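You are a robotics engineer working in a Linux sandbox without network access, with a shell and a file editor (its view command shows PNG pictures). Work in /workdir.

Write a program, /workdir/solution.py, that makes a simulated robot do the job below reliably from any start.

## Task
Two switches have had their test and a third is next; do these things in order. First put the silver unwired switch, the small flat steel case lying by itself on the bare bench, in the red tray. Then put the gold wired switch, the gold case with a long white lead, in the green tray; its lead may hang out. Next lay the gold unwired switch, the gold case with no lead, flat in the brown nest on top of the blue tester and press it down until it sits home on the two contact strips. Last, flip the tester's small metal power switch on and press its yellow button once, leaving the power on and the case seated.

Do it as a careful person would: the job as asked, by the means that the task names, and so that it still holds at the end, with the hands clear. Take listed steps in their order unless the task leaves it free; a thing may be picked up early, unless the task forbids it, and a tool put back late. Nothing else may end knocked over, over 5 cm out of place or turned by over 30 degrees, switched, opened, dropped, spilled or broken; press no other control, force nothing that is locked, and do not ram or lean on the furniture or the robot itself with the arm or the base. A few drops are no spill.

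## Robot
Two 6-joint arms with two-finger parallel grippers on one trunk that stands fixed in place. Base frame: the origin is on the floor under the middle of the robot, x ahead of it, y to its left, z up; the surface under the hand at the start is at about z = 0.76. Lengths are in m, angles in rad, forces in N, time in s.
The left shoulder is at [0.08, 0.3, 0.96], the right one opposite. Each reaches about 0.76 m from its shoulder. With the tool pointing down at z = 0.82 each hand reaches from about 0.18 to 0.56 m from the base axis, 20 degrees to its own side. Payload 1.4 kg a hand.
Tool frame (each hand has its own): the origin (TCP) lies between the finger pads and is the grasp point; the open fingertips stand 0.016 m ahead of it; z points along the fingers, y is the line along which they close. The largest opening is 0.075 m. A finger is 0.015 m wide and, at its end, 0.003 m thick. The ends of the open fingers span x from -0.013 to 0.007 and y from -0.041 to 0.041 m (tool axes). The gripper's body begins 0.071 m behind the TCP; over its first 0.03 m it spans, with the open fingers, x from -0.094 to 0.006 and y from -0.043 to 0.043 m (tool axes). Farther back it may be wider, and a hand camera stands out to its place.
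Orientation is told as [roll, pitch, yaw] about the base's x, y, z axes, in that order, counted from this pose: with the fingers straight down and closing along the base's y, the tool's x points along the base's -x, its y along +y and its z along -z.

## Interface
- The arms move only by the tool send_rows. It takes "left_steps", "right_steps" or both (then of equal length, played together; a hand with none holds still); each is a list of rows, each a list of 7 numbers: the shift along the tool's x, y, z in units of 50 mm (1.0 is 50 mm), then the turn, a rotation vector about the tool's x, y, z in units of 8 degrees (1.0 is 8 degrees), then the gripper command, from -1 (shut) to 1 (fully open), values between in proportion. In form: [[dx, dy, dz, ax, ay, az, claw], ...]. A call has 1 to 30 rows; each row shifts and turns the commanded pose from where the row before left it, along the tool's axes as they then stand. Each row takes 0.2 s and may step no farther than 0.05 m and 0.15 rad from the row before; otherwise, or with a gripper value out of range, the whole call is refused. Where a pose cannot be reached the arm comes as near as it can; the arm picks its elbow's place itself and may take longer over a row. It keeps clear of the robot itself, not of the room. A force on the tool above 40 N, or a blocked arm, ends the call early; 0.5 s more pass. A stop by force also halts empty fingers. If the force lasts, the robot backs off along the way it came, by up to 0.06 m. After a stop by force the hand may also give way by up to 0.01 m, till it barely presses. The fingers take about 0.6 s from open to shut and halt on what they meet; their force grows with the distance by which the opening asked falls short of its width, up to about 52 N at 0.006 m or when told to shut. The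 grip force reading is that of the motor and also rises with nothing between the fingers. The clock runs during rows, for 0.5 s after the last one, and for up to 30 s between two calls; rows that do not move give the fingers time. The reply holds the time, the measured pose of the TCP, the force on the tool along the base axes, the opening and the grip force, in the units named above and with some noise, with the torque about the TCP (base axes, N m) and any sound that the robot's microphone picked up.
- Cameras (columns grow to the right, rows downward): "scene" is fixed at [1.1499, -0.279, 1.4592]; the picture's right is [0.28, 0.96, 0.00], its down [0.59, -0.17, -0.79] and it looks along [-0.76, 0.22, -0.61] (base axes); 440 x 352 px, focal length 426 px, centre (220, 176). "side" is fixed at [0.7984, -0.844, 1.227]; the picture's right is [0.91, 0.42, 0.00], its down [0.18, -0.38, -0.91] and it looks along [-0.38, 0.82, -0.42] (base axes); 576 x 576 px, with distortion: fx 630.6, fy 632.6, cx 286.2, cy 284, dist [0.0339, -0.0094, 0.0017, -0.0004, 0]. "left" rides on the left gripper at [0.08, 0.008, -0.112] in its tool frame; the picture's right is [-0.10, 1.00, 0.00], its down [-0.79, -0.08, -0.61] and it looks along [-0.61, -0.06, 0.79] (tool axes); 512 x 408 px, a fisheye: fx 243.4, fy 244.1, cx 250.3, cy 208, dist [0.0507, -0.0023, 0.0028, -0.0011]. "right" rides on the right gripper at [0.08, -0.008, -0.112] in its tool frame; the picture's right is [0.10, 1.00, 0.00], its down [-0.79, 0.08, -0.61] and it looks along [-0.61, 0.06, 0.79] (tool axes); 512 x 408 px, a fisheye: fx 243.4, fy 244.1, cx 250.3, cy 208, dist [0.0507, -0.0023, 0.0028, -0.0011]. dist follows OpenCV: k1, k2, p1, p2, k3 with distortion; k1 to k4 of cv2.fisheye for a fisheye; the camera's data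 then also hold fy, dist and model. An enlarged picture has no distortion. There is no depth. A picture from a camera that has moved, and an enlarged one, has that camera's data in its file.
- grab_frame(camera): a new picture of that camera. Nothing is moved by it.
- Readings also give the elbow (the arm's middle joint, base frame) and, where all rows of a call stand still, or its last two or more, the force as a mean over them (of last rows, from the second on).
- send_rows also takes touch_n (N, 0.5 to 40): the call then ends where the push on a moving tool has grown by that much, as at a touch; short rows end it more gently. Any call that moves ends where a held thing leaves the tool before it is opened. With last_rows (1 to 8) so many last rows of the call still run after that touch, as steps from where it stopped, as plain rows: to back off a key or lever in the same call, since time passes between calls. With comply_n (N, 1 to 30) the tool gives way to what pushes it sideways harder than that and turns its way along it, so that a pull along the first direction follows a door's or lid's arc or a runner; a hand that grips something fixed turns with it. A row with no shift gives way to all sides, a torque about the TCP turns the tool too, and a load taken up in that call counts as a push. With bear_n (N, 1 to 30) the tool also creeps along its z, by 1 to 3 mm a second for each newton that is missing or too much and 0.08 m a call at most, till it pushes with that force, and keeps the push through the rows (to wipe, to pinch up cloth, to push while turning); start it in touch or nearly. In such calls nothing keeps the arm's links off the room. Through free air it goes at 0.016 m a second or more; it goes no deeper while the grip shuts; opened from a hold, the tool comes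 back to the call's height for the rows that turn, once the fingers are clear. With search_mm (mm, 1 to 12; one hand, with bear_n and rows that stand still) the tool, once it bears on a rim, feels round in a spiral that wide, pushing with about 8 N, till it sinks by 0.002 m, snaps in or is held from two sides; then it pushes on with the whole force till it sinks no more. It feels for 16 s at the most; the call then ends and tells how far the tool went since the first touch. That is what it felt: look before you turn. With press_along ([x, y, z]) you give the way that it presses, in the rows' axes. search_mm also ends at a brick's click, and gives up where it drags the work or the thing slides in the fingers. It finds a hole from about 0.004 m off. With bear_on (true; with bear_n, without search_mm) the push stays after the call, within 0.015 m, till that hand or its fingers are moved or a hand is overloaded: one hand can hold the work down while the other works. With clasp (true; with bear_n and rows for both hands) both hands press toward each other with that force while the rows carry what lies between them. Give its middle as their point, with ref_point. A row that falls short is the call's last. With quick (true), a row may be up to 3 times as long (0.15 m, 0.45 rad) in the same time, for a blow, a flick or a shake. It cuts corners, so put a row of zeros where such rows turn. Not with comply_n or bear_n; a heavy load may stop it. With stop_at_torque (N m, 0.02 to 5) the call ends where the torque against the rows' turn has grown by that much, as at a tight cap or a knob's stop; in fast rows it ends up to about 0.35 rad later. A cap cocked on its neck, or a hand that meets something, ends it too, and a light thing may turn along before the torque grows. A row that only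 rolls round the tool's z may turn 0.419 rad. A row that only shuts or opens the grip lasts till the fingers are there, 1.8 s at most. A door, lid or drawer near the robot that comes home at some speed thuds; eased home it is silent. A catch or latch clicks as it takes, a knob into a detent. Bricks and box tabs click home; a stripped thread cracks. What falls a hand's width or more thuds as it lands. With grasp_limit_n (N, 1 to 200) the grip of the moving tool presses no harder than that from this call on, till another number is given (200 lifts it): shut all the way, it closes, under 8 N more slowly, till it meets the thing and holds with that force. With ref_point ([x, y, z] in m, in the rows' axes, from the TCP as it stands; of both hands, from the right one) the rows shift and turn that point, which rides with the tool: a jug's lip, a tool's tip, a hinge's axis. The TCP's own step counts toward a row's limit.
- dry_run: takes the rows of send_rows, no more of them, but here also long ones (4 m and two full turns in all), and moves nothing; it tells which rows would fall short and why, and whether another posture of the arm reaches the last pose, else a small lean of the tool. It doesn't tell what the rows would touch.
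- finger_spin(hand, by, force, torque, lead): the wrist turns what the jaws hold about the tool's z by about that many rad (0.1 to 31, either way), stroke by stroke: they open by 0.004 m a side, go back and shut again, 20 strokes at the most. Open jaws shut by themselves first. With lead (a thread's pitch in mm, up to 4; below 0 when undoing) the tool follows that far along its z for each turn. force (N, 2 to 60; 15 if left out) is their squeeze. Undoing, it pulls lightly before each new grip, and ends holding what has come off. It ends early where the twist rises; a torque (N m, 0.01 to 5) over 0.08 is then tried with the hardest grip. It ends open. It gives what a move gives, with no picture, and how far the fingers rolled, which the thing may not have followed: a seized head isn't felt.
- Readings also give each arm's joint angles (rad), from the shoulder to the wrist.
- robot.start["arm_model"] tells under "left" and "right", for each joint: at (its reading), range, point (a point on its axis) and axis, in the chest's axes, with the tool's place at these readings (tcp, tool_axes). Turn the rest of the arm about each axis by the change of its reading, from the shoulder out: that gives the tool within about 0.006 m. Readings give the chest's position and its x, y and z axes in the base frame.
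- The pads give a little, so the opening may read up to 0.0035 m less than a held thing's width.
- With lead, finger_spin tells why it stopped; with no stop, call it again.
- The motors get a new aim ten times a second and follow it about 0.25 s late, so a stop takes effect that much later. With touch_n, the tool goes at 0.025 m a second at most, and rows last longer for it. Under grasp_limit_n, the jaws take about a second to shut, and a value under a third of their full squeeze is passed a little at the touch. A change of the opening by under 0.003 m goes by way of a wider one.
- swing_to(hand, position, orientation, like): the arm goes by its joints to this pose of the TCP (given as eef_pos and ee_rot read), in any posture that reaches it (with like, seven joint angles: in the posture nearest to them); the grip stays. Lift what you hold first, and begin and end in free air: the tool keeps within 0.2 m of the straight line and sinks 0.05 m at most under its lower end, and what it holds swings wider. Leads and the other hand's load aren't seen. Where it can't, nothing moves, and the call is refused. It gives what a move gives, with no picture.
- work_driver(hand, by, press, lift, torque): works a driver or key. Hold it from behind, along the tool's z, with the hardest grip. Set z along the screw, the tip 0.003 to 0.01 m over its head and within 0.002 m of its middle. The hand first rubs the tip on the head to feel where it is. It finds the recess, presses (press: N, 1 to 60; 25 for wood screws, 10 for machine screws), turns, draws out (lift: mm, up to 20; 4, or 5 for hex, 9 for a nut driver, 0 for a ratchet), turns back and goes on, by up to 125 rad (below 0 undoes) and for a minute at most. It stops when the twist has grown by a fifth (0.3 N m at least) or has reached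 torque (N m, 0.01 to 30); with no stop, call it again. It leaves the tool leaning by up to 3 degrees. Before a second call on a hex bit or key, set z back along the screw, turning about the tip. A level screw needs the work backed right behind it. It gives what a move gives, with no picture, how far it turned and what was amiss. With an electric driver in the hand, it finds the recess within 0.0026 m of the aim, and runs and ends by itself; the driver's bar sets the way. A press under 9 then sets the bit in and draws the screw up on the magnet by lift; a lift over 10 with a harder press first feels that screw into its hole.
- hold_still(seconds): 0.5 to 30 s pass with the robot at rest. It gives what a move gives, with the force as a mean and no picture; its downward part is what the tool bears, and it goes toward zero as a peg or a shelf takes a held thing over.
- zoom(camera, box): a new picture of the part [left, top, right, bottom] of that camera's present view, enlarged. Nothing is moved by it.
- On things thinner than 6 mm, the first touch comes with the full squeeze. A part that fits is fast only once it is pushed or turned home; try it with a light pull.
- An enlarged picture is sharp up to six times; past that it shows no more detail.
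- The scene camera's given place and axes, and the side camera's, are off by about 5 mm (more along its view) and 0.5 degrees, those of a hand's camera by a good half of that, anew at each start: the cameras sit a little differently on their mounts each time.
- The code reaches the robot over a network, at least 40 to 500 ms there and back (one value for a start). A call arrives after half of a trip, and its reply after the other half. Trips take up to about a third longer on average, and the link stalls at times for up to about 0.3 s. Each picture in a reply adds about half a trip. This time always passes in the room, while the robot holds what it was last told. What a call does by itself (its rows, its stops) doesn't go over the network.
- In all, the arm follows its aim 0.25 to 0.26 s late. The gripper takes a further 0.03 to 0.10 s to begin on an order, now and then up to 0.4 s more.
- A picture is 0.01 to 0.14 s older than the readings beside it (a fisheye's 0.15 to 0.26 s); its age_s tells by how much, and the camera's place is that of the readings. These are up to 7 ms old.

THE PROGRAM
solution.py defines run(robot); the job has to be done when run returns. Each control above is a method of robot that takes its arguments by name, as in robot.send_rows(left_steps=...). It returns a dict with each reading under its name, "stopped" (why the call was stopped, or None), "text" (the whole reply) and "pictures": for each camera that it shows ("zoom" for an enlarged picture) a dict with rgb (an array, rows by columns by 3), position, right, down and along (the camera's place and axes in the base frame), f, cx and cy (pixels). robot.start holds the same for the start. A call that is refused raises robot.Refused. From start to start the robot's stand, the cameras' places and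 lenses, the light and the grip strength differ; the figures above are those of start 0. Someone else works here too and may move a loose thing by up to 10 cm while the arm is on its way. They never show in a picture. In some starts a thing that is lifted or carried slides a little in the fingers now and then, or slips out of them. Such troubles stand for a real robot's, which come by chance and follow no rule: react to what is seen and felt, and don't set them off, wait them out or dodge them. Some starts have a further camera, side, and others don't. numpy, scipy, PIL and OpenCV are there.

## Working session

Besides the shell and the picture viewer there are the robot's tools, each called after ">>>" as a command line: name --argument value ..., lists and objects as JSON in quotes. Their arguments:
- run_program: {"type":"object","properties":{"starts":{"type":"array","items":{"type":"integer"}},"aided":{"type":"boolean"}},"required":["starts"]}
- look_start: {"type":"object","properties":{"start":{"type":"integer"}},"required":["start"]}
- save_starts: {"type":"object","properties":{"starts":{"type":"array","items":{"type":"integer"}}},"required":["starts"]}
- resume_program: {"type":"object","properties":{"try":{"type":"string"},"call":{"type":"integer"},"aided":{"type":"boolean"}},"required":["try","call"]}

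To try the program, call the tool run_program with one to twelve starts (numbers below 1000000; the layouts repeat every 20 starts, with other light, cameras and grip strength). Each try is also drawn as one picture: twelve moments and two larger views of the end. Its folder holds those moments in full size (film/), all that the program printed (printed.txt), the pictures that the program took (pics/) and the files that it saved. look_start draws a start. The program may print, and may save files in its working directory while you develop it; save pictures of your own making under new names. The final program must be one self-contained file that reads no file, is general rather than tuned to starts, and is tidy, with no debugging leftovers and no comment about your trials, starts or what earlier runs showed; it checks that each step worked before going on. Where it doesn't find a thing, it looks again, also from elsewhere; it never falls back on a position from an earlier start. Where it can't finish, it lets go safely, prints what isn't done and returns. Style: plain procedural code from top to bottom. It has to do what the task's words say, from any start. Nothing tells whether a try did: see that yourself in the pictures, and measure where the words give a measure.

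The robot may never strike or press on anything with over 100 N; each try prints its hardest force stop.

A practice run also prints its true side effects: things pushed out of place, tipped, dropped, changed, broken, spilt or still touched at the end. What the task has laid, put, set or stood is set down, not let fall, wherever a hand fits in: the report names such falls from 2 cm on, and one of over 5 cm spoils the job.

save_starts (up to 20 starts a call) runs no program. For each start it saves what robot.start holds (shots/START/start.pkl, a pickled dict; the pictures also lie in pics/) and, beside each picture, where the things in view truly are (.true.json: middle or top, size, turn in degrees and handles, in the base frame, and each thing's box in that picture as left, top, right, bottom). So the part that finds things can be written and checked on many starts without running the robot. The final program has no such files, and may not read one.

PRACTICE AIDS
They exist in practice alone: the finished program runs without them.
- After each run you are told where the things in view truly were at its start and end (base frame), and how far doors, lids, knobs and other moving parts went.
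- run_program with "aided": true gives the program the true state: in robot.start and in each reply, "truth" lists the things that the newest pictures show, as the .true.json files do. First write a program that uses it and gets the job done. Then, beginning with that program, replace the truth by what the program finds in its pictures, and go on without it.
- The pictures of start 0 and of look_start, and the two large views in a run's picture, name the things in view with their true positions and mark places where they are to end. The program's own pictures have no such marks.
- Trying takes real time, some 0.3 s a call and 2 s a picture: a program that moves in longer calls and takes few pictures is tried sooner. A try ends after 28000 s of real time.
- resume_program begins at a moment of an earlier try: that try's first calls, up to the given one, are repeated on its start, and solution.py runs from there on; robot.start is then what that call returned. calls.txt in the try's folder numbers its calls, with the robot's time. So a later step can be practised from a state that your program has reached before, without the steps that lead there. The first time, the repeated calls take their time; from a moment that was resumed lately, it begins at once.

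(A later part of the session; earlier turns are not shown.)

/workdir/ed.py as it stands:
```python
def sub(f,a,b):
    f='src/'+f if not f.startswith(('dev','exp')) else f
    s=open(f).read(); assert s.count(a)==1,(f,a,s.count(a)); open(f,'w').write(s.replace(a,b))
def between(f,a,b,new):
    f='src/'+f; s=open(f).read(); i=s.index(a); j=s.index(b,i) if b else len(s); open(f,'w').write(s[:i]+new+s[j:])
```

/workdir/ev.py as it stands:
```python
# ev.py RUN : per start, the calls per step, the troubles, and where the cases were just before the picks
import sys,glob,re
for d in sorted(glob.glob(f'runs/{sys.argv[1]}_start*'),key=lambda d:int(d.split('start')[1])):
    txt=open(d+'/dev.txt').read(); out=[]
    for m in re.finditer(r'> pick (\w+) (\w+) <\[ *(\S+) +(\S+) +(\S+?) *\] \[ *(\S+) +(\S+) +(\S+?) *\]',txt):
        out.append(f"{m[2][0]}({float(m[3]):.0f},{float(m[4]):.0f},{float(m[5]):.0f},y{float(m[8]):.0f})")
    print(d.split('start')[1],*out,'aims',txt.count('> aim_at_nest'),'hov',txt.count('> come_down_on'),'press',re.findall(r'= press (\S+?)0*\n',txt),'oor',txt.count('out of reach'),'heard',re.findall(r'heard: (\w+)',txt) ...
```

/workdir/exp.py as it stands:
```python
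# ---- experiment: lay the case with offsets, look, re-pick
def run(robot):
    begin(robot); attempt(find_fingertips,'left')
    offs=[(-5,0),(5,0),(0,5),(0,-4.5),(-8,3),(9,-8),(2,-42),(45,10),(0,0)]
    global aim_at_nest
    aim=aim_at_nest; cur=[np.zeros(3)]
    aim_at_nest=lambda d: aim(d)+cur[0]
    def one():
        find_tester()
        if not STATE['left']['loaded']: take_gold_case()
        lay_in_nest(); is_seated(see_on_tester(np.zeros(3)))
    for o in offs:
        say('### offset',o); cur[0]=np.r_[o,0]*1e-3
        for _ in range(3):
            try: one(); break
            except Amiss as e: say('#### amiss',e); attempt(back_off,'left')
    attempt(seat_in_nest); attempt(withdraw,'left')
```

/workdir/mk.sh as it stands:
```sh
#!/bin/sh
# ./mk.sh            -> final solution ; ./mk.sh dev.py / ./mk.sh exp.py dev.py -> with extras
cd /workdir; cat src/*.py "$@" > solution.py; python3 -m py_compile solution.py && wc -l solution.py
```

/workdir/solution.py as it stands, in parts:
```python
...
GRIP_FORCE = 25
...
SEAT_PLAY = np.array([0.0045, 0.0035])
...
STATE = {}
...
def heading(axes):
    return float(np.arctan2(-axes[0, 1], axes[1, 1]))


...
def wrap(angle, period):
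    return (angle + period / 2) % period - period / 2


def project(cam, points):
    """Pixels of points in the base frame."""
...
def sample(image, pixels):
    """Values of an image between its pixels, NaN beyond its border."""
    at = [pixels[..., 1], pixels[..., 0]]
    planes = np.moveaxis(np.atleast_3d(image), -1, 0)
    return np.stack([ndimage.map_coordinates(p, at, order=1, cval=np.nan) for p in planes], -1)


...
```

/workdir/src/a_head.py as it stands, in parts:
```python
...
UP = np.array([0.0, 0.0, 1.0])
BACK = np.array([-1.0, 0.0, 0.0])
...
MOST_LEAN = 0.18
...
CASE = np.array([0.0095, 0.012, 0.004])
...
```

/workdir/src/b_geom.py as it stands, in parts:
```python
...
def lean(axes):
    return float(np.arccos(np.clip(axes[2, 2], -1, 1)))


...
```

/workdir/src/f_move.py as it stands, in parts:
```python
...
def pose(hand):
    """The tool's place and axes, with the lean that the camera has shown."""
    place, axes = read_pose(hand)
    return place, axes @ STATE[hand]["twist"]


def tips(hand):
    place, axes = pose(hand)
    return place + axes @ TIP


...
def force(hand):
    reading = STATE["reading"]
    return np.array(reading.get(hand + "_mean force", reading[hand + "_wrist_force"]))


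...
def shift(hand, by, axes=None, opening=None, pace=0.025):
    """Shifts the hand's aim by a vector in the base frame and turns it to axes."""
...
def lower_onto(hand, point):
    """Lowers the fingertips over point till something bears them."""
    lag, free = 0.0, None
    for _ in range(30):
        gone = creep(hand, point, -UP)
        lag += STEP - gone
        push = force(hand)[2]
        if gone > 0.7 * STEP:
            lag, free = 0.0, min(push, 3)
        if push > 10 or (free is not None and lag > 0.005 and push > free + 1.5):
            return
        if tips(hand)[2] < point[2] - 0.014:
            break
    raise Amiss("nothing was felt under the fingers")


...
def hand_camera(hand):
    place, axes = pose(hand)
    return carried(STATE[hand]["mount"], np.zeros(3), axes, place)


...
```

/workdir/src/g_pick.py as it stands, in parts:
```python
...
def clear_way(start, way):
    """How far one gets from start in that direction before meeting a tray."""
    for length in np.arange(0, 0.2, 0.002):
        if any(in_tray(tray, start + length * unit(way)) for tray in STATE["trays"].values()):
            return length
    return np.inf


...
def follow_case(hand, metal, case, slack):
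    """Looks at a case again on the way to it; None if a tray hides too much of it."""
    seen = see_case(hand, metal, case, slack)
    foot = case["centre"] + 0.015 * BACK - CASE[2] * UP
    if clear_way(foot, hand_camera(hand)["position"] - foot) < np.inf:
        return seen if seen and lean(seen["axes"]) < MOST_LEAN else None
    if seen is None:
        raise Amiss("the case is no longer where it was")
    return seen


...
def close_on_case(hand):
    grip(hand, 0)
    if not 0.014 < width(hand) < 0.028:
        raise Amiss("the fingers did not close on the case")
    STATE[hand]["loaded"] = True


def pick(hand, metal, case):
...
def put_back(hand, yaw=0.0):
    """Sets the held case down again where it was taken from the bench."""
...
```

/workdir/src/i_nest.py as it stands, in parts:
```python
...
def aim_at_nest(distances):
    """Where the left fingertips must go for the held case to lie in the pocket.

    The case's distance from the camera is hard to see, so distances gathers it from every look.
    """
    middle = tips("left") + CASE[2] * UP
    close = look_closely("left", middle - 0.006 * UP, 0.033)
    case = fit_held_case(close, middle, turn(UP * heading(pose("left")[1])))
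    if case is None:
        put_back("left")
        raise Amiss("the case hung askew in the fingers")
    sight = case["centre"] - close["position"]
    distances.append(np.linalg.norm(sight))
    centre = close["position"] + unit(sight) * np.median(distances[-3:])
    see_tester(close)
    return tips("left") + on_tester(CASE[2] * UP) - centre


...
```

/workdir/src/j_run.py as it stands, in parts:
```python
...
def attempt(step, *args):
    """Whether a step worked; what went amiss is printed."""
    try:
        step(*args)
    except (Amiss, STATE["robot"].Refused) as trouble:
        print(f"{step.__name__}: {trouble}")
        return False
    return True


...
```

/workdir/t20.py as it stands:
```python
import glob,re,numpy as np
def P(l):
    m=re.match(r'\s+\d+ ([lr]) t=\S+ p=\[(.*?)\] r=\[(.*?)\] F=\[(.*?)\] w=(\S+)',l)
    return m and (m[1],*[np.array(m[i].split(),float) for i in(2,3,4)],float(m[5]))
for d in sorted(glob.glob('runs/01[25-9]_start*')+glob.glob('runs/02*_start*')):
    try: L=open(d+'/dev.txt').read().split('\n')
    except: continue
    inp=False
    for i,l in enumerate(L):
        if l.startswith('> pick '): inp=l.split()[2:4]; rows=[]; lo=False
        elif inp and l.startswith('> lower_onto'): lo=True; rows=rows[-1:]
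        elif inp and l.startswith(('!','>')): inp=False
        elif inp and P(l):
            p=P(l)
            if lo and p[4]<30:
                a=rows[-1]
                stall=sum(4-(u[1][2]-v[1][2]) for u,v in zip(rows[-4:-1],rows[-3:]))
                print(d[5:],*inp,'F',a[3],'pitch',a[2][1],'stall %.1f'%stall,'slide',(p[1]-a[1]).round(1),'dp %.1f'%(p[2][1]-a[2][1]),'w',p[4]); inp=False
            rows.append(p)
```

```bash
cd /workdir
cat > e1.py <<'E'
from ed import *
sub('f_move.py','''    """Lowers the fingertips over point till something bears them."""
''','''    """Lowers the fingertips over point till something bears them.

    A forward push left in the soft joints would slide them as they open or shut, so it is eased.
    """
''')
sub('f_move.py','''push > free + 1.5):
            return
''','''push > free + 1.5):
            shift(hand, BACK * 0.0005 * np.clip(2 - force(hand)[0], 0, 12))
            return
''')
sub('g_pick.py','''    foot = case["centre"] + 0.015 * BACK - CASE[2] * UP
    if clear_way(foot, hand_camera(hand)["position"] - foot) < np.inf:
        return seen if seen and lean(seen["axes"]) < MOST_LEAN else None
''','''    feet = case["centre"] + [(-0.015, y, -CASE[2]) for y in (-0.02, 0, 0.02)]
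    if any(clear_way(foot, hand_camera(hand)["position"] - foot) < np.inf for foot in feet):
        return seen if seen and seen["match"] > 0.68 and lean(seen["axes"]) < MOST_LEAN else None
''')
E
python3 e1.py && cat > t21.py <<'E'
import glob,re,numpy as np
M=[]
for d in sorted(glob.glob('runs/01[2569]_start*')):
    inp=False
    for l in open(d+'/dev.txt'):
        if l.startswith('> pick '): inp=l.split()[3]; k=0
        elif l.startswith(('> bring','> lay','!','> put_back')): inp=False
        elif inp and l.startswith('= fit_case <'):
            m=re.search(r'\[.*?\] \[(.*?)\] support=(\S+) match=([\d.]+)',l); r=np.array(m[1].split(),float); k+=1
            M.append((float(m[3]),float(m[2]),round(np.hypot(*r[:2]),1),inp,k,d[5:]))
for m in sorted(M)[:25]: print(m)
print(len(M)); print(sorted(M,key=lambda m:-m[2])[:10])
E
python3 t21.py; cat inj.py | head -70; cat mkinj.py
```

```text
(0.54, 0.8, np.float64(4.4), 'gold', 1, '012_start0')
(0.56, 0.77, np.float64(3.9), 'silver', 3, '019_start0')
(0.57, 0.68, np.float64(2.2), 'gold', 1, '012_start0')
(0.57, 0.71, np.float64(9.1), 'silver', 3, '019_start0')
(0.59, 0.7, np.float64(2.6), 'silver', 3, '019_start2')
(0.62, 0.63, np.float64(3.5), 'silver', 3, '019_start0')
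(0.71, 0.75, np.float64(4.9), 'silver', 2, '019_start0')
(0.71, 0.76, np.float64(6.5), 'gold', 1, '019_start4')
(0.73, 0.86, np.float64(2.9), 'gold', 1, '012_start0')
(0.73, 0.92, np.float64(0.6), 'silver', 3, '012_start19')
(0.74, 0.8, np.float64(0.4), 'silver', 3, '012_start17')
(0.74, 0.83, np.float64(10.2), 'silver', 1, '015_start26')
(0.75, 0.81, np.float64(1.9), 'silver', 1, '015_start23')
(0.75, 0.88, np.float64(8.3), 'silver', 1, '012_start17')
(0.76, 0.78, np.float64(1.5), 'silver', 3, '016_start29')
(0.76, 0.83, np.float64(0.6), 'silver', 3, '015_start24')
(0.76, 0.86, np.float64(3.0), 'silver', 2, '019_start0')
(0.76, 0.87, np.float64(6.6), 'silver', 1, '012_start18')
(0.76, 0.89, np.float64(8.2), 'silver', 1, '015_start24')
(0.77, 0.77, np.float64(0.9), 'silver', 3, '015_start23')
(0.77, 0.83, np.float64(1.0), 'silver', 3, '016_start35')
(0.77, 0.87, np.float64(6.9), 'silver', 2, '012_start17')
(0.77, 0.91, np.float64(5.2), 'silver', 1, '015_start22')
(0.77, 0.93, np.float64(6.2), 'silver', 2, '015_start20')
(0.77, 0.97, np.float64(4.1), 'silver', 1, '019_start2')
283
[(0.78, 0.97, np.float64(23.6), 'silver', 1, '019_start2'), (0.81, 0.8, np.float64(10.2), 'silver', 1, '015_start20'), (0.74, 0.83, np.float64(10.2), 'silver', 1, '015_start26'), (0.85, 0.8, np.float64(9.7), 'silver', 1, '019_start0'), (0.78, 0.86, np.float64(9.4), 'silver', 1, '016_start28'), (0.57, 0.71, np.float64(9.1), 'silver', 3, '019_start0'), (0.8, 0.82, np.float64(8.4), 'silver', 1, '019_start4'), (0.75, 0.88, np.float64(8.3), 'silver', 1, '012_start17'), (0.83, 0.97, np.float64(8.3), 'gold', 1, '019_start2'), (0.76, 0.89, np.float64(8.2), 'silver', 1, '015_start24')]
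# ---- experiment: injected slips and moved things (practice only)
PLANS=[{'slip':[['s','bring_over_tray','go',0.3],['w','bring_over_tray','go',0.4],['g','lay_in_nest','go',1.0]]},{'slip':[['s','bring_over_tray','go',0.4],['w','bring_over_tray','go',0.25],['g','lay_in_nest','go',0.92]]},{'move':[['s',-0.02,0.075,[0.7]],['w',0.0,-0.09,[-0.6]],['g',-0.04,0.08,[0.6]]]},{'slip':[['s','bring_over_tray','go',0.2],['w','bring_over_tray','go',0.48],['g','lay_in_nest','go',0.7]]}]
INJ=dict(n=0,which=None,plan=None)
_play=play
def play(hand,rows):
    if STATE[hand]['loaded'] and INJ['plan']:
        for s in INJ['plan'].get('slip',[]):   # [case, function name, nth long move, share]
            import inspect
            if s[0]==INJ['which'] and s[1] in [f.function for f in inspect.stack()] and inspect.stack()[2].function==s[2] and s[3] is not None:
                k=int(round(len(rows)*s[3])); s[3]=None
                if k: _play(hand,rows[:k])
                say('### SLIP',s)
                w=2*(width(hand)+0.004)/WIDEST-1
                STATE['robot'].send_rows(**{hand+'_steps':[[0,0,0,0,0,0,w]]*3},grasp_limit_n=GRIP_FORCE)
                rows=[np.zeros(6)]*2
    return _play(hand,rows)
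_find_case=find_case
def find_case(hand,metal,wired):
    INJ['which']=metal[0] if not wired else 'w'
    c=_find_case(hand,metal,wired)
    off=INJ['plan'] and INJ['plan'].get('belief',{}).pop(INJ['which'],None)
    if off:
        say('### BELIEF',off); c={**c,'centre':c['centre']+np.r_[off,0]}; STATE[hand]['case at']=c['centre']
    return c
_run0=run
def run(robot):
    t=robot.start['truth']; t=t if isinstance(t,list) else t['things']
    y=[x['top'][1] for x in t if x['name']=='red parts tray'][0]
    x=[x['top'][0] for x in t if x['name']=='red parts tray'][0]; plan=PLANS[(3 if x<.4 else int(round((y+.15)/.05)))%len(PLANS)]; say('### PLAN',plan)
    if plan.get('move'):
        begin(robot)
        for hand in SHOULDERS: attempt(find_fingertips,hand)
        for which,dx,dy,yaws in plan['move']:
            hand='left' if which=='g' else 'right'; STATE[hand]['case at']=None
            for i,yaw in enumerate(yaws):
                pick(hand,'silver' if which=='s' else 'gold',_find_case(hand,'silver' if which=='s' else 'gold',which=='w'))
                if i==len(yaws)-1: STATE[hand]['taken from']=STATE[hand]['taken from']+(dx,dy,0); rise(hand,.82)
                put_back(hand,heading(pose(hand)[1])+yaw)
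        for hand in SHOULDERS:
            withdraw(hand); go(hand,np.array([.4,SHOULDERS[hand][1],.87]),tool_axes(0,0),WIDEST); grip(hand,WIDEST)
        r=STATE['reading']
        robot.start={**r,'pictures':{h:robot.grab_frame(camera=h)['pictures'][h] for h in SHOULDERS}}
        say('### BEGIN')
    INJ['plan']=plan
    _run0(robot)
# mkinj.py 'LIST OF PLANS' : plan is chosen by the layout (nest y) so that three plans can run in a call
import sys
plans=sys.argv[1]
open('inj.py','w').write('''# ---- experiment: injected slips and moved things (practice only)
PLANS='''+plans+'''
INJ=dict(n=0,which=None,plan=None)
_play=play
def play(hand,rows):
    if STATE[hand]['loaded'] and INJ['plan']:
        for s in INJ['plan'].get('slip',[]):   # [case, function name, nth long move, share]
            import inspect
            if s[0]==INJ['which'] and s[1] in [f.function for f in inspect.stack()] and inspect.stack()[2].function==s[2] and s[3] is not None:
                k=int(round(len(rows)*s[3])); s[3]=None
                if k: _play(hand,rows[:k])
                say('### SLIP',s)
                w=2*(width(hand)+0.004)/WIDEST-1
                STATE['robot'].send_rows(**{hand+'_steps':[[0,0,0,0,0,0,w]]*3},grasp_limit_n=GRIP_FORCE)
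                rows=[np.zeros(6)]*2
    return _play(hand,rows)
_find_case=find_case
def find_case(hand,metal,wired):
    INJ['which']=metal[0] if not wired else 'w'
    c=_find_case(hand,metal,wired)
    off=INJ['plan'] and INJ['plan'].get('belief',{}).pop(INJ['which'],None)
    if off:
        say('### BELIEF',off); c={**c,'centre':c['centre']+np.r_[off,0]}; STATE[hand]['case at']=c['centre']
    return c
_run0=run
def run(robot):
    t=robot.start['truth']; t=t if isinstance(t,list) else t['things']
    y=[x['top'][1] for x in t if x['name']=='red parts tray'][0]
    x=[x['top'][0] for x in t if x['name']=='red parts tray'][0]; plan=PLANS[(3 if x<.4 else int(round((y+.15)/.05)))%len(PLANS)]; say('### PLAN',plan)
    if plan.get('move'):
        begin(robot)
        for hand in SHOULDERS: attempt(find_fingertips,hand)
        for which,dx,dy,yaws in plan['move']:
            hand='left' if which=='g' else 'right'; STATE[hand]['case at']=None
            for i,yaw in enumerate(yaws):
                pick(hand,'silver' if which=='s' else 'gold',_find_case(hand,'silver' if which=='s' else 'gold',which=='w'))
                if i==len(yaws)-1: STATE[hand]['taken from']=STATE[hand]['taken from']+(dx,dy,0); rise(hand,.82)
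                put_back(hand,heading(pose(hand)[1])+yaw)
        for hand in SHOULDERS:
            withdraw(hand); go(hand,np.array([.4,SHOULDERS[hand][1],.87]),tool_axes(0,0),WIDEST); grip(hand,WIDEST)
        r=STATE['reading']
        robot.start={**r,'pictures':{h:robot.grab_frame(camera=h)['pictures'][h] for h in SHOULDERS}}
        say('### BEGIN')
    INJ['plan']=plan
    _run0(robot)
''')
```

```bash
cd /workdir && ./mk.sh dev.py && python3 -c "import solution" && echo ok
```

```text
1362 solution.py
ok
```

>>> run_program --starts '[0,30,34,35]' --aided true

```text
start 0: the program ran to its end; ended at 332 s after 258 calls; force stops 0; side effects: none; picture: runs/020_start0/film.png
truly, at the start (base frame, m): unwired switch middle [0.55, -0.23, 0.764], turned -90.0 degrees; red parts tray top [0.43, -0.15, 0.763], turned -90.0 degrees; wired switch middle [0.57, -0.34, 0.764], turned -90.0 degrees; green parts tray top [0.43, -0.4, 0.763], turned -90.0 degrees; unwired switch middle [0.51, 0.23, 0.764], turned -90.0 degrees; tester nest top [0.65, 0.232, 0.83], turned -90.0 degrees; tester power switch middle [0.643, 0.107, 0.839], turned to -18.0 degrees (shut -18.0, open 18.0); test button middle [0.647, 0.16, 0.827], slid to -0.0 (shut 0.0, open 0.004); parts tray middle [0.43, -0.4, 0.78], turned -90.0 degrees; parts tray middle [0.43, -0.15, 0.78], turned -90.0 degrees; wired switch middle [0.464, 0.549, 0.843], turned -47.0 degrees; cooling fan switch middle [0.66, -0.186, 0.852], turned to -18.0 degrees (shut -18.0, open 18.0); steel case middle [0.417, 0.581, 0.764], turned -110.0 degrees; switch lead middle [0.699, -0.241, 0.812]; heat dial middle [0.664, -0.131, 0.845], turned to 0.0 degrees (shut 0.0, open 180.0); wired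 switch middle [0.477, 0.6, 0.805], turned -159.0 degrees
truly, at the end (base frame, m): unwired switch middle [0.429, -0.149, 0.768], turned -91.0 degrees; red parts tray top [0.431, -0.147, 0.763], turned -90.0 degrees; wired switch middle [0.418, -0.398, 0.77], turned -96.0 degrees; green parts tray top [0.434, -0.395, 0.763], turned -90.0 degrees; unwired switch middle [0.652, 0.233, 0.834], turned -90.0 degrees; tester nest top [0.65, 0.232, 0.83], turned -90.0 degrees; tester power switch middle [0.651, 0.107, 0.839], turned to 17.8 degrees (shut -18.0, open 18.0); test button middle [0.647, 0.16, 0.827], slid to -0.0 (shut 0.0, open 0.004); parts tray middle [0.434, -0.395, 0.78], turned -90.0 degrees; switch lead middle [0.557, -0.31, 0.821]; parts tray middle [0.431, -0.147, 0.78], turned -90.0 degrees; wired switch middle [0.464, 0.549, 0.843], turned -47.0 degrees; cooling fan switch middle [0.66, -0.186, 0.852], turned to -18.0 degrees (shut -18.0, open 18.0); heat dial middle [0.664, -0.131, 0.845], turned to 0.0 degrees (shut 0.0, open 180.0); wired switch middle [0.477, 0.6, 0.805], turned -159.0 degrees; switch bunch middle [0.623, 0.53, 0.789], turned -90.0 degrees
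truly, parts that move: tester power switch turns from -18 (shut) to 18 (open) degrees: -18 at the start, -18 to 17.8 on the way, 17.8 at the end; test button slides from 0 (shut) to 4 (open) mm: -0 at the start, -0 to 4 on the way, -0 at the end; cooling fan switch turns from -18 (shut) to 18 (open) degrees: -18 at the start, -18 to -18 on the way, -18 at the end; heat dial turns from 0 (shut) to 180 (open) degrees: 0 at the start, 0 to 0 on the way, 0 at the end

start 30: the program ran to its end; ended at 341 s after 237 calls; force stops 0; side effects: none; picture: runs/020_start30/film.png
truly, at the start (base frame, m): unwired switch middle [0.55, -0.13, 0.764], turned -90.0 degrees; red parts tray top [0.43, -0.05, 0.763], turned -90.0 degrees; wired switch middle [0.57, -0.24, 0.764], turned -90.0 degrees; green parts tray top [0.43, -0.3, 0.763], turned -90.0 degrees; unwired switch middle [0.51, 0.33, 0.764], turned -90.0 degrees; tester nest top [0.65, 0.332, 0.83], turned -90.0 degrees; tester power switch middle [0.643, 0.207, 0.839], turned to -18.0 degrees (shut -18.0, open 18.0); test button middle [0.647, 0.26, 0.827], slid to -0.0 (shut 0.0, open 0.004); parts tray middle [0.43, -0.3, 0.78], turned -90.0 degrees; parts tray middle [0.43, -0.05, 0.78], turned -90.0 degrees; cooling fan switch middle [0.66, -0.086, 0.852], turned to -18.0 degrees (shut -18.0, open 18.0); switch lead middle [0.699, -0.141, 0.812]; wired switch middle [0.464, 0.649, 0.843], turned -47.0 degrees; heat dial middle [0.664, -0.031, 0.845], turned to 0.0 degrees (shut 0.0, open 180.0); switch bunch middle [0.623, 0.63, 0.789], turned -90.0 degrees; switch bunch middle [0.686, 0.582, 0.805], turned -90.0 degrees
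truly, at the end (base frame, m): unwired switch middle [0.428, -0.049, 0.768], turned -90.0 degrees; red parts tray top [0.431, -0.051, 0.763], turned -90.0 degrees; wired switch middle [0.424, -0.305, 0.771], turned -94.0 degrees; green parts tray top [0.436, -0.305, 0.763], turned -90.0 degrees; unwired switch middle [0.651, 0.332, 0.834], turned -90.0 degrees; tester nest top [0.65, 0.332, 0.83], turned -90.0 degrees; tester power switch middle [0.651, 0.207, 0.839], turned to 18.0 degrees (shut -18.0, open 18.0); test button middle [0.647, 0.26, 0.827], slid to -0.0 (shut 0.0, open 0.004); parts tray middle [0.436, -0.305, 0.78], turned -90.0 degrees; switch lead middle [0.561, -0.212, 0.822]; parts tray middle [0.431, -0.051, 0.78], turned -90.0 degrees; cooling fan switch middle [0.66, -0.086, 0.852], turned to -18.0 degrees (shut -18.0, open 18.0); wired switch middle [0.464, 0.649, 0.843], turned -47.0 degrees; heat dial middle [0.664, -0.031, 0.845], turned to 0.0 degrees (shut 0.0, open 180.0); switch bunch middle [0.623, 0.63, 0.789], turned -90.0 degrees; switch bunch middle [0.686, 0.582, 0.805], turned -90.0 degrees
truly, parts that move: tester power switch turns from -18 (shut) to 18 (open) degrees: -18 at the start, -18 to 18 on the way, 18 at the end; test button slides from 0 (shut) to 4 (open) mm: -0 at the start, -0 to 4 on the way, -0 at the end; cooling fan switch turns from -18 (shut) to 18 (open) degrees: -18 at the start, -18 to -18 on the way, -18 at the end; heat dial turns from 0 (shut) to 180 (open) degrees: 0 at the start, 0 to 0 on the way, 0 at the end

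start 34: the program ran to its end; ended at 268 s after 239 calls; force stops 0; side effects: none; picture: runs/020_start34/film.png
truly, at the start (base frame, m): unwired switch middle [0.55, -0.18, 0.764], turned -90.0 degrees; red parts tray top [0.43, -0.1, 0.763], turned -90.0 degrees; wired switch middle [0.57, -0.29, 0.764], turned -90.0 degrees; green parts tray top [0.43, -0.35, 0.763], turned -90.0 degrees; unwired switch middle [0.51, 0.28, 0.764], turned -90.0 degrees; tester nest top [0.65, 0.282, 0.83], turned -90.0 degrees; tester power switch middle [0.643, 0.157, 0.839], turned to -18.0 degrees (shut -18.0, open 18.0); test button middle [0.647, 0.21, 0.827], slid to -0.0 (shut 0.0, open 0.004); parts tray middle [0.43, -0.35, 0.78], turned -90.0 degrees; parts tray middle [0.43, -0.1, 0.78], turned -90.0 degrees; wired switch middle [0.464, 0.599, 0.843], turned -47.0 degrees; cooling fan switch middle [0.66, -0.136, 0.852], turned to -18.0 degrees (shut -18.0, open 18.0); switch lead middle [0.699, -0.191, 0.812]; heat dial middle [0.664, -0.081, 0.845], turned to 0.0 degrees (shut 0.0, open 180.0); steel case middle [0.417, 0.631, 0.764], turned -110.0 degrees; switch bunch middle [0.623, 0.58, 0.789], turned -90.0 degrees
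truly, at the end (base frame, m): unwired switch middle [0.433, -0.102, 0.768], turned -90.0 degrees; red parts tray top [0.432, -0.102, 0.763], turned -90.0 degrees; wired switch middle [0.415, -0.351, 0.77], turned -97.0 degrees; green parts tray top [0.435, -0.345, 0.763], turned -90.0 degrees; unwired switch middle [0.652, 0.282, 0.834], turned -88.0 degrees; tester nest top [0.65, 0.282, 0.83], turned -90.0 degrees; tester power switch middle [0.651, 0.157, 0.839], turned to 17.8 degrees (shut -18.0, open 18.0); test button middle [0.647, 0.21, 0.827], slid to -0.0 (shut 0.0, open 0.004); parts tray middle [0.435, -0.345, 0.78], turned -90.0 degrees; switch lead middle [0.555, -0.264, 0.82]; parts tray middle [0.432, -0.102, 0.78], turned -90.0 degrees; cooling fan switch middle [0.66, -0.136, 0.852], turned to -18.0 degrees (shut -18.0, open 18.0); heat dial middle [0.664, -0.081, 0.845], turned to 0.0 degrees (shut 0.0, open 180.0); switch bunch middle [0.623, 0.58, 0.789], turned -90.0 degrees; switch bunch middle [0.686, 0.532, 0.805], turned -90.0 degrees; white sleeve bunch middle [0.625, 0.608, 0.822], turned -87.0 degrees
truly, parts that move: tester power switch turns from -18 (shut) to 18 (open) degrees: -18 at the start, -18 to 17.8 on the way, 17.8 at the end; test button slides from 0 (shut) to 4 (open) mm: -0 at the start, -0 to 4 on the way, -0 at the end; cooling fan switch turns from -18 (shut) to 18 (open) degrees: -18 at the start, -18 to -18 on the way, -18 at the end; heat dial turns from 0 (shut) to 180 (open) degrees: 0 at the start, 0 to 0 on the way, 0 at the end

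start 35: the program ran to its end; ended at 307 s after 242 calls; force stops 0; side effects: none; picture: runs/020_start35/film.png
truly, at the start (base frame, m): unwired switch middle [0.55, -0.23, 0.764], turned -90.0 degrees; red parts tray top [0.43, -0.15, 0.763], turned -90.0 degrees; wired switch middle [0.57, -0.34, 0.764], turned -90.0 degrees; green parts tray top [0.43, -0.4, 0.763], turned -90.0 degrees; unwired switch middle [0.51, 0.23, 0.764], turned -90.0 degrees; tester nest top [0.65, 0.232, 0.83], turned -90.0 degrees; tester power switch middle [0.643, 0.107, 0.839], turned to -18.0 degrees (shut -18.0, open 18.0); test button middle [0.647, 0.16, 0.827], slid to -0.0 (shut 0.0, open 0.004); parts tray middle [0.43, -0.4, 0.78], turned -90.0 degrees; parts tray middle [0.43, -0.15, 0.78], turned -90.0 degrees; wired switch middle [0.464, 0.549, 0.843], turned -47.0 degrees; cooling fan switch middle [0.66, -0.186, 0.852], turned to -18.0 degrees (shut -18.0, open 18.0); steel case middle [0.417, 0.581, 0.764], turned -110.0 degrees; switch lead middle [0.699, -0.241, 0.812]; heat dial middle [0.664, -0.131, 0.845], turned to 0.0 degrees (shut 0.0, open 180.0); wired switch middle [0.477, 0.6, 0.805], turned -159.0 degrees
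truly, at the end (base frame, m): unwired switch middle [0.43, -0.153, 0.768], turned -92.0 degrees; red parts tray top [0.432, -0.155, 0.763], turned -90.0 degrees; wired switch middle [0.42, -0.399, 0.77], turned -95.0 degrees; green parts tray top [0.435, -0.396, 0.763], turned -90.0 degrees; unwired switch middle [0.653, 0.232, 0.834], turned -90.0 degrees; tester nest top [0.65, 0.232, 0.83], turned -90.0 degrees; tester power switch middle [0.651, 0.107, 0.839], turned to 18.0 degrees (shut -18.0, open 18.0); test button middle [0.647, 0.16, 0.827], slid to -0.0 (shut 0.0, open 0.004); switch lead middle [0.558, -0.309, 0.822]; parts tray middle [0.435, -0.396, 0.78], turned -90.0 degrees; parts tray middle [0.432, -0.155, 0.78], turned -90.0 degrees; cooling fan switch middle [0.66, -0.186, 0.852], turned to -18.0 degrees (shut -18.0, open 18.0); heat dial middle [0.664, -0.131, 0.845], turned to 0.0 degrees (shut 0.0, open 180.0); switch bunch middle [0.623, 0.53, 0.789], turned -90.0 degrees; white sleeve bunch middle [0.625, 0.558, 0.822], turned -87.0 degrees; switch bunch middle [0.686, 0.482, 0.805], turned -90.0 degrees
truly, parts that move: tester power switch turns from -18 (shut) to 18 (open) degrees: -18 at the start, -18 to 18 on the way, 18 at the end; test button slides from 0 (shut) to 4 (open) mm: -0 at the start, -0 to 4 on the way, -0 at the end; cooling fan switch turns from -18 (shut) to 18 (open) degrees: -18 at the start, -18 to -18 on the way, -18 at the end; heat dial turns from 0 (shut) to 180 (open) degrees: 0 at the start, 0 to 0 on the way, 0 at the end
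```

```bash
cd /workdir && python3 t20.py | grep ^020; python3 ev.py 020; cat runs/020_*/printed.txt
```

```text
020_start0 right silver F [ 3.  -0.2  6.1] pitch -30.3 stall 11.2 slide [1.5 1.6 0.2] dp -0.6 w 22.8
020_start0 right gold F [ 2.6 -0.5  5.7] pitch -32.1 stall 10.7 slide [1.3 1.3 0.1] dp -0.8 w 22.8
020_start0 left gold F [-0.8  0.5  7.4] pitch -40.6 stall 11.3 slide [ 1.8 -0.2  0.3] dp -1.0 w 23.2
020_start30 right silver F [2.7 2.  6.5] pitch -30.9 stall 11.6 slide [1.6 0.8 0.1] dp -0.6 w 23.0
020_start30 right gold F [ 2.1 -0.6  6. ] pitch -28.9 stall 11.3 slide [2.2 0.8 0.2] dp -0.6 w 22.9
020_start30 left gold F [-1.9 -0.   9.1] pitch -41.3 stall 11.0 slide [1.4 0.  0.1] dp -1.0 w 22.6
020_start34 right silver F [1.3 1.  6.9] pitch -34.1 stall 11.2 slide [ 0.9 -1.2 -0.1] dp -0.9 w 22.9
020_start34 right gold F [ 3.  -0.6  4.9] pitch -32.3 stall 10.6 slide [ 2.1 -0.2  0.4] dp -0.7 w 23.1
020_start34 left gold F [-0.8  0.6  7.5] pitch -37.1 stall 11.4 slide [ 1.  -0.7 -0.2] dp -0.7 w 22.8
020_start35 right silver F [2.  0.7 6.8] pitch -30.5 stall 11.6 slide [ 2.  -0.3 -0.1] dp -0.9 w 22.9
020_start35 right gold F [ 2.7 -0.2  5.9] pitch -30.0 stall 9.4 slide [2.5 0.5 0. ] dp -0.9 w 23.1
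020_start35 left gold F [-0.8 -1.   7.9] pitch -37.1 stall 11.2 slide [1.7 0.3 0. ] dp -0.9 w 23.2
0 s(567,-228,764,y2) g(578,-331,771,y4) g(517,226,764,y-2) aims 6 hov 3 press ['8.08', '3.82'] oor 0 heard ['click', 'click'] []
30 s(551,-138,764,y2) g(566,-239,766,y-0) g(520,332,764,y-0) aims 3 hov 3 press ['8.97', '5.44'] oor 0 heard ['click', 'click'] []
34 s(578,-167,764,y-1) g(570,-290,772,y-0) g(512,283,764,y1) aims 3 hov 3 press ['9.71', '5.28'] oor 0 heard ['click', 'click'] []
35 s(557,-235,764,y2) g(572,-335,766,y2) g(514,231,764,y2) aims 3 hov 3 press ['10.07', '4.52'] oor 0 heard ['click', 'click'] []
```

```bash
cd /workdir && ./mk.sh && awk 'length>100{print FILENAME":"FNR": "length" "$0}' src/*.py; python3 -m pyflakes solution.py 2>&1 | head; python3 - <<'E'
import ast,re
s=open('solution.py').read(); t=ast.parse(s)
names=[n.name for n in t.body if isinstance(n,(ast.FunctionDef,ast.ClassDef))]+[x.id for n in t.body if isinstance(n,ast.Assign) for x in n.targets]
print([n for n in names if len(re.findall(r'\b'+n+r'\b',s))<2])
for f in t.body:
    if isinstance(f,ast.FunctionDef):
        used={n.id for n in ast.walk(f) if isinstance(n,ast.Name) and isinstance(n.ctx,ast.Load)}
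        st={n.id for n in ast.walk(f) if isinstance(n,ast.Name) and isinstance(n.ctx,ast.Store)}|{a.arg for a in f.args.args}
        u=st-used-{'_'}
        if u: print(f.name,u)
E
cat mk.sh ed.py
```

```text
1303 solution.py
src/c_case.py:215: 105             matches *= np.nan_to_num(sample(image, project(cam, centres[:, None] + points))).mean((1, 2))
src/c_case.py:216: 107         fits.append({"centre": centres[matches.argmax()], "axes": axes, "match": matches.max() ** (1 / 6)})
src/d_tester.py:31: 101     """Fits the tester's outlines to a wide picture and any enlarged ones; None if they don't fit."""
src/f_move.py:53: 101     STATE["reading"] = STATE["robot"].send_rows(**{hand + "_steps": steps}, grasp_limit_n=GRIP_FORCE)
src/g_pick.py:67: 103             ranks = [crowding + np.linalg.norm((place - near)[:2]) / 0.25 for place, crowding in spots]
src/g_pick.py:166: 103     shift(hand, np.r_[(point - tips(hand))[:2], -0.6 * np.clip(tips(hand)[2] - point[2] - 0.02, 0, 1)])
src/i_nest.py:98: 102     return bool(case and np.all(np.abs(case["centre"][:2]) < SEAT_PLAY) and case["axes"][0, 2] < 0.04)
src/i_nest.py:152: 102         put_back("left", heading(pose("left")[1]) - 0.8 * np.sign(wrap(heading(case["axes"]), np.pi)))
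python3.13: No module named pyflakes
['run']
#!/bin/sh
# ./mk.sh            -> final solution ; ./mk.sh dev.py / ./mk.sh exp.py dev.py -> with extras
cd /workdir; cat src/*.py "$@" > solution.py; python3 -m py_compile solution.py && wc -l solution.py
def sub(f,a,b):
    f='src/'+f if not f.startswith(('dev','exp')) else f
    s=open(f).read(); assert s.count(a)==1,(f,a,s.count(a)); open(f,'w').write(s.replace(a,b))
def between(f,a,b,new):
    f='src/'+f; s=open(f).read(); i=s.index(a); j=s.index(b,i) if b else len(s); open(f,'w').write(s[:i]+new+s[j:])
```

```bash
cd /workdir && cat > e2.py <<'E'
from ed import *
sub('c_case.py','''            matches *= np.nan_to_num(sample(image, project(cam, centres[:, None] + points))).mean((1, 2))
        fits.append({"centre": centres[matches.argmax()], "axes": axes, "match": matches.max() ** (1 / 6)})
''','''            values = sample(image, project(cam, centres[:, None] + points))
            matches *= np.nan_to_num(values).mean((1, 2))
        fits.append({"centre": centres[matches.argmax()], "axes": axes,
                     "match": matches.max() ** (1 / len(marks))})
''')
sub('d_tester.py','''any enlarged ones; None if they don't fit."""''','''any enlarged ones, or gives None."""''')
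sub('f_move.py','''    STATE["reading"] = STATE["robot"].send_rows(**{hand + "_steps": steps}, grasp_limit_n=GRIP_FORCE)
''','''    STATE["reading"] = STATE["robot"].send_rows(grasp_limit_n=GRIP_FORCE,
                                                **{hand + "_steps": steps})
''')
sub('g_pick.py','''            ranks = [crowding + np.linalg.norm((place - near)[:2]) / 0.25 for place, crowding in spots]
''','''            ranks = [crowding + 4 * np.linalg.norm((place - near)[:2]) for place, crowding in spots]
''')
sub('g_pick.py','''    shift(hand, np.r_[(point - tips(hand))[:2], -0.6 * np.clip(tips(hand)[2] - point[2] - 0.02, 0, 1)])
''','''    way = point - tips(hand)
    shift(hand, np.r_[way[:2], 0.6 * min(way[2] + 0.02, 0)])
''')
sub('i_nest.py','''    return bool(case and np.all(np.abs(case["centre"][:2]) < SEAT_PLAY) and case["axes"][0, 2] < 0.04)
''','''    if case is None:
        return False
    return np.all(np.abs(case["centre"][:2]) < SEAT_PLAY) and case["axes"][0, 2] < 0.04
''')
sub('i_nest.py','''        put_back("left", heading(pose("left")[1]) - 0.8 * np.sign(wrap(heading(case["axes"]), np.pi)))
''','''        askew = wrap(heading(case["axes"]), np.pi)
        put_back("left", heading(pose("left")[1]) - 0.8 * np.sign(askew))
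''')
sub('g_pick.py','''    STATE[hand]["loaded"] = True
''','''    STATE[hand]["loaded"] = True
    STATE[hand].setdefault("taken from", tips(hand))
''')
sub('j_run.py','''    except (Amiss, STATE["robot"].Refused) as trouble:''','''    except (Amiss, ValueError, STATE["robot"].Refused) as trouble:''')
E
python3 e2.py && ./mk.sh && awk 'length>100{print FILENAME":"FNR": "length" "$0}' src/*.py; grep -n "#" solution.py | grep -v -- "-----"; grep -n -i -E "trial|start [0-9]|earlier|debug|open\(|pickle|truth" solution.py; grep -n "^def \|^class " solution.py | wc -l; python3 - <<'E'
import re
s=open('/workdir/solution.py').read()
print([m.start() for m in re.finditer(r'[^\n]\n(def |# -----)',s)], [s[m.start():m.start()+60] for m in re.finditer(r'[^\n]\n\n(def |# -----)',s) if '-----' not in s[max(0,m.start()-60):m.start()]])
E
```

```text
1311 solution.py
16:# The hands: tool axes with the fingers straight down, and in those axes the
17:# fingertips' lowest corner and the wrist. A negative tilt points the fingers ahead.
29:# Where a hand looks for things: x, and y toward its own side.
32:# The joints are soft: the shift and the turn of the aim that press straight down with 1 N.
35:# A switch case: half sizes along its short side, long side and height.
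39:# A tray: half sizes of its rim, and its height.
43:# The tester, counted from the middle of its nest's floor.
54:# Outlines: x range, y range, height, bright inside (1) or outside (-1), points a side, sides.
264:        else:  # Bare steel has glints inside its silhouette: take the outermost edge.
956:    if gap < 0.04:  # If the tray hides it from now on, it lies this close behind its wall.
1163:    # The aim goes back as it goes down, so the tips start a little ahead.
104
[] []
```

```bash
cd /workdir && cp solution.py /tmp/final_candidate.py && ./mk.sh inj.py dev.py
```

```text
1415 solution.py
```

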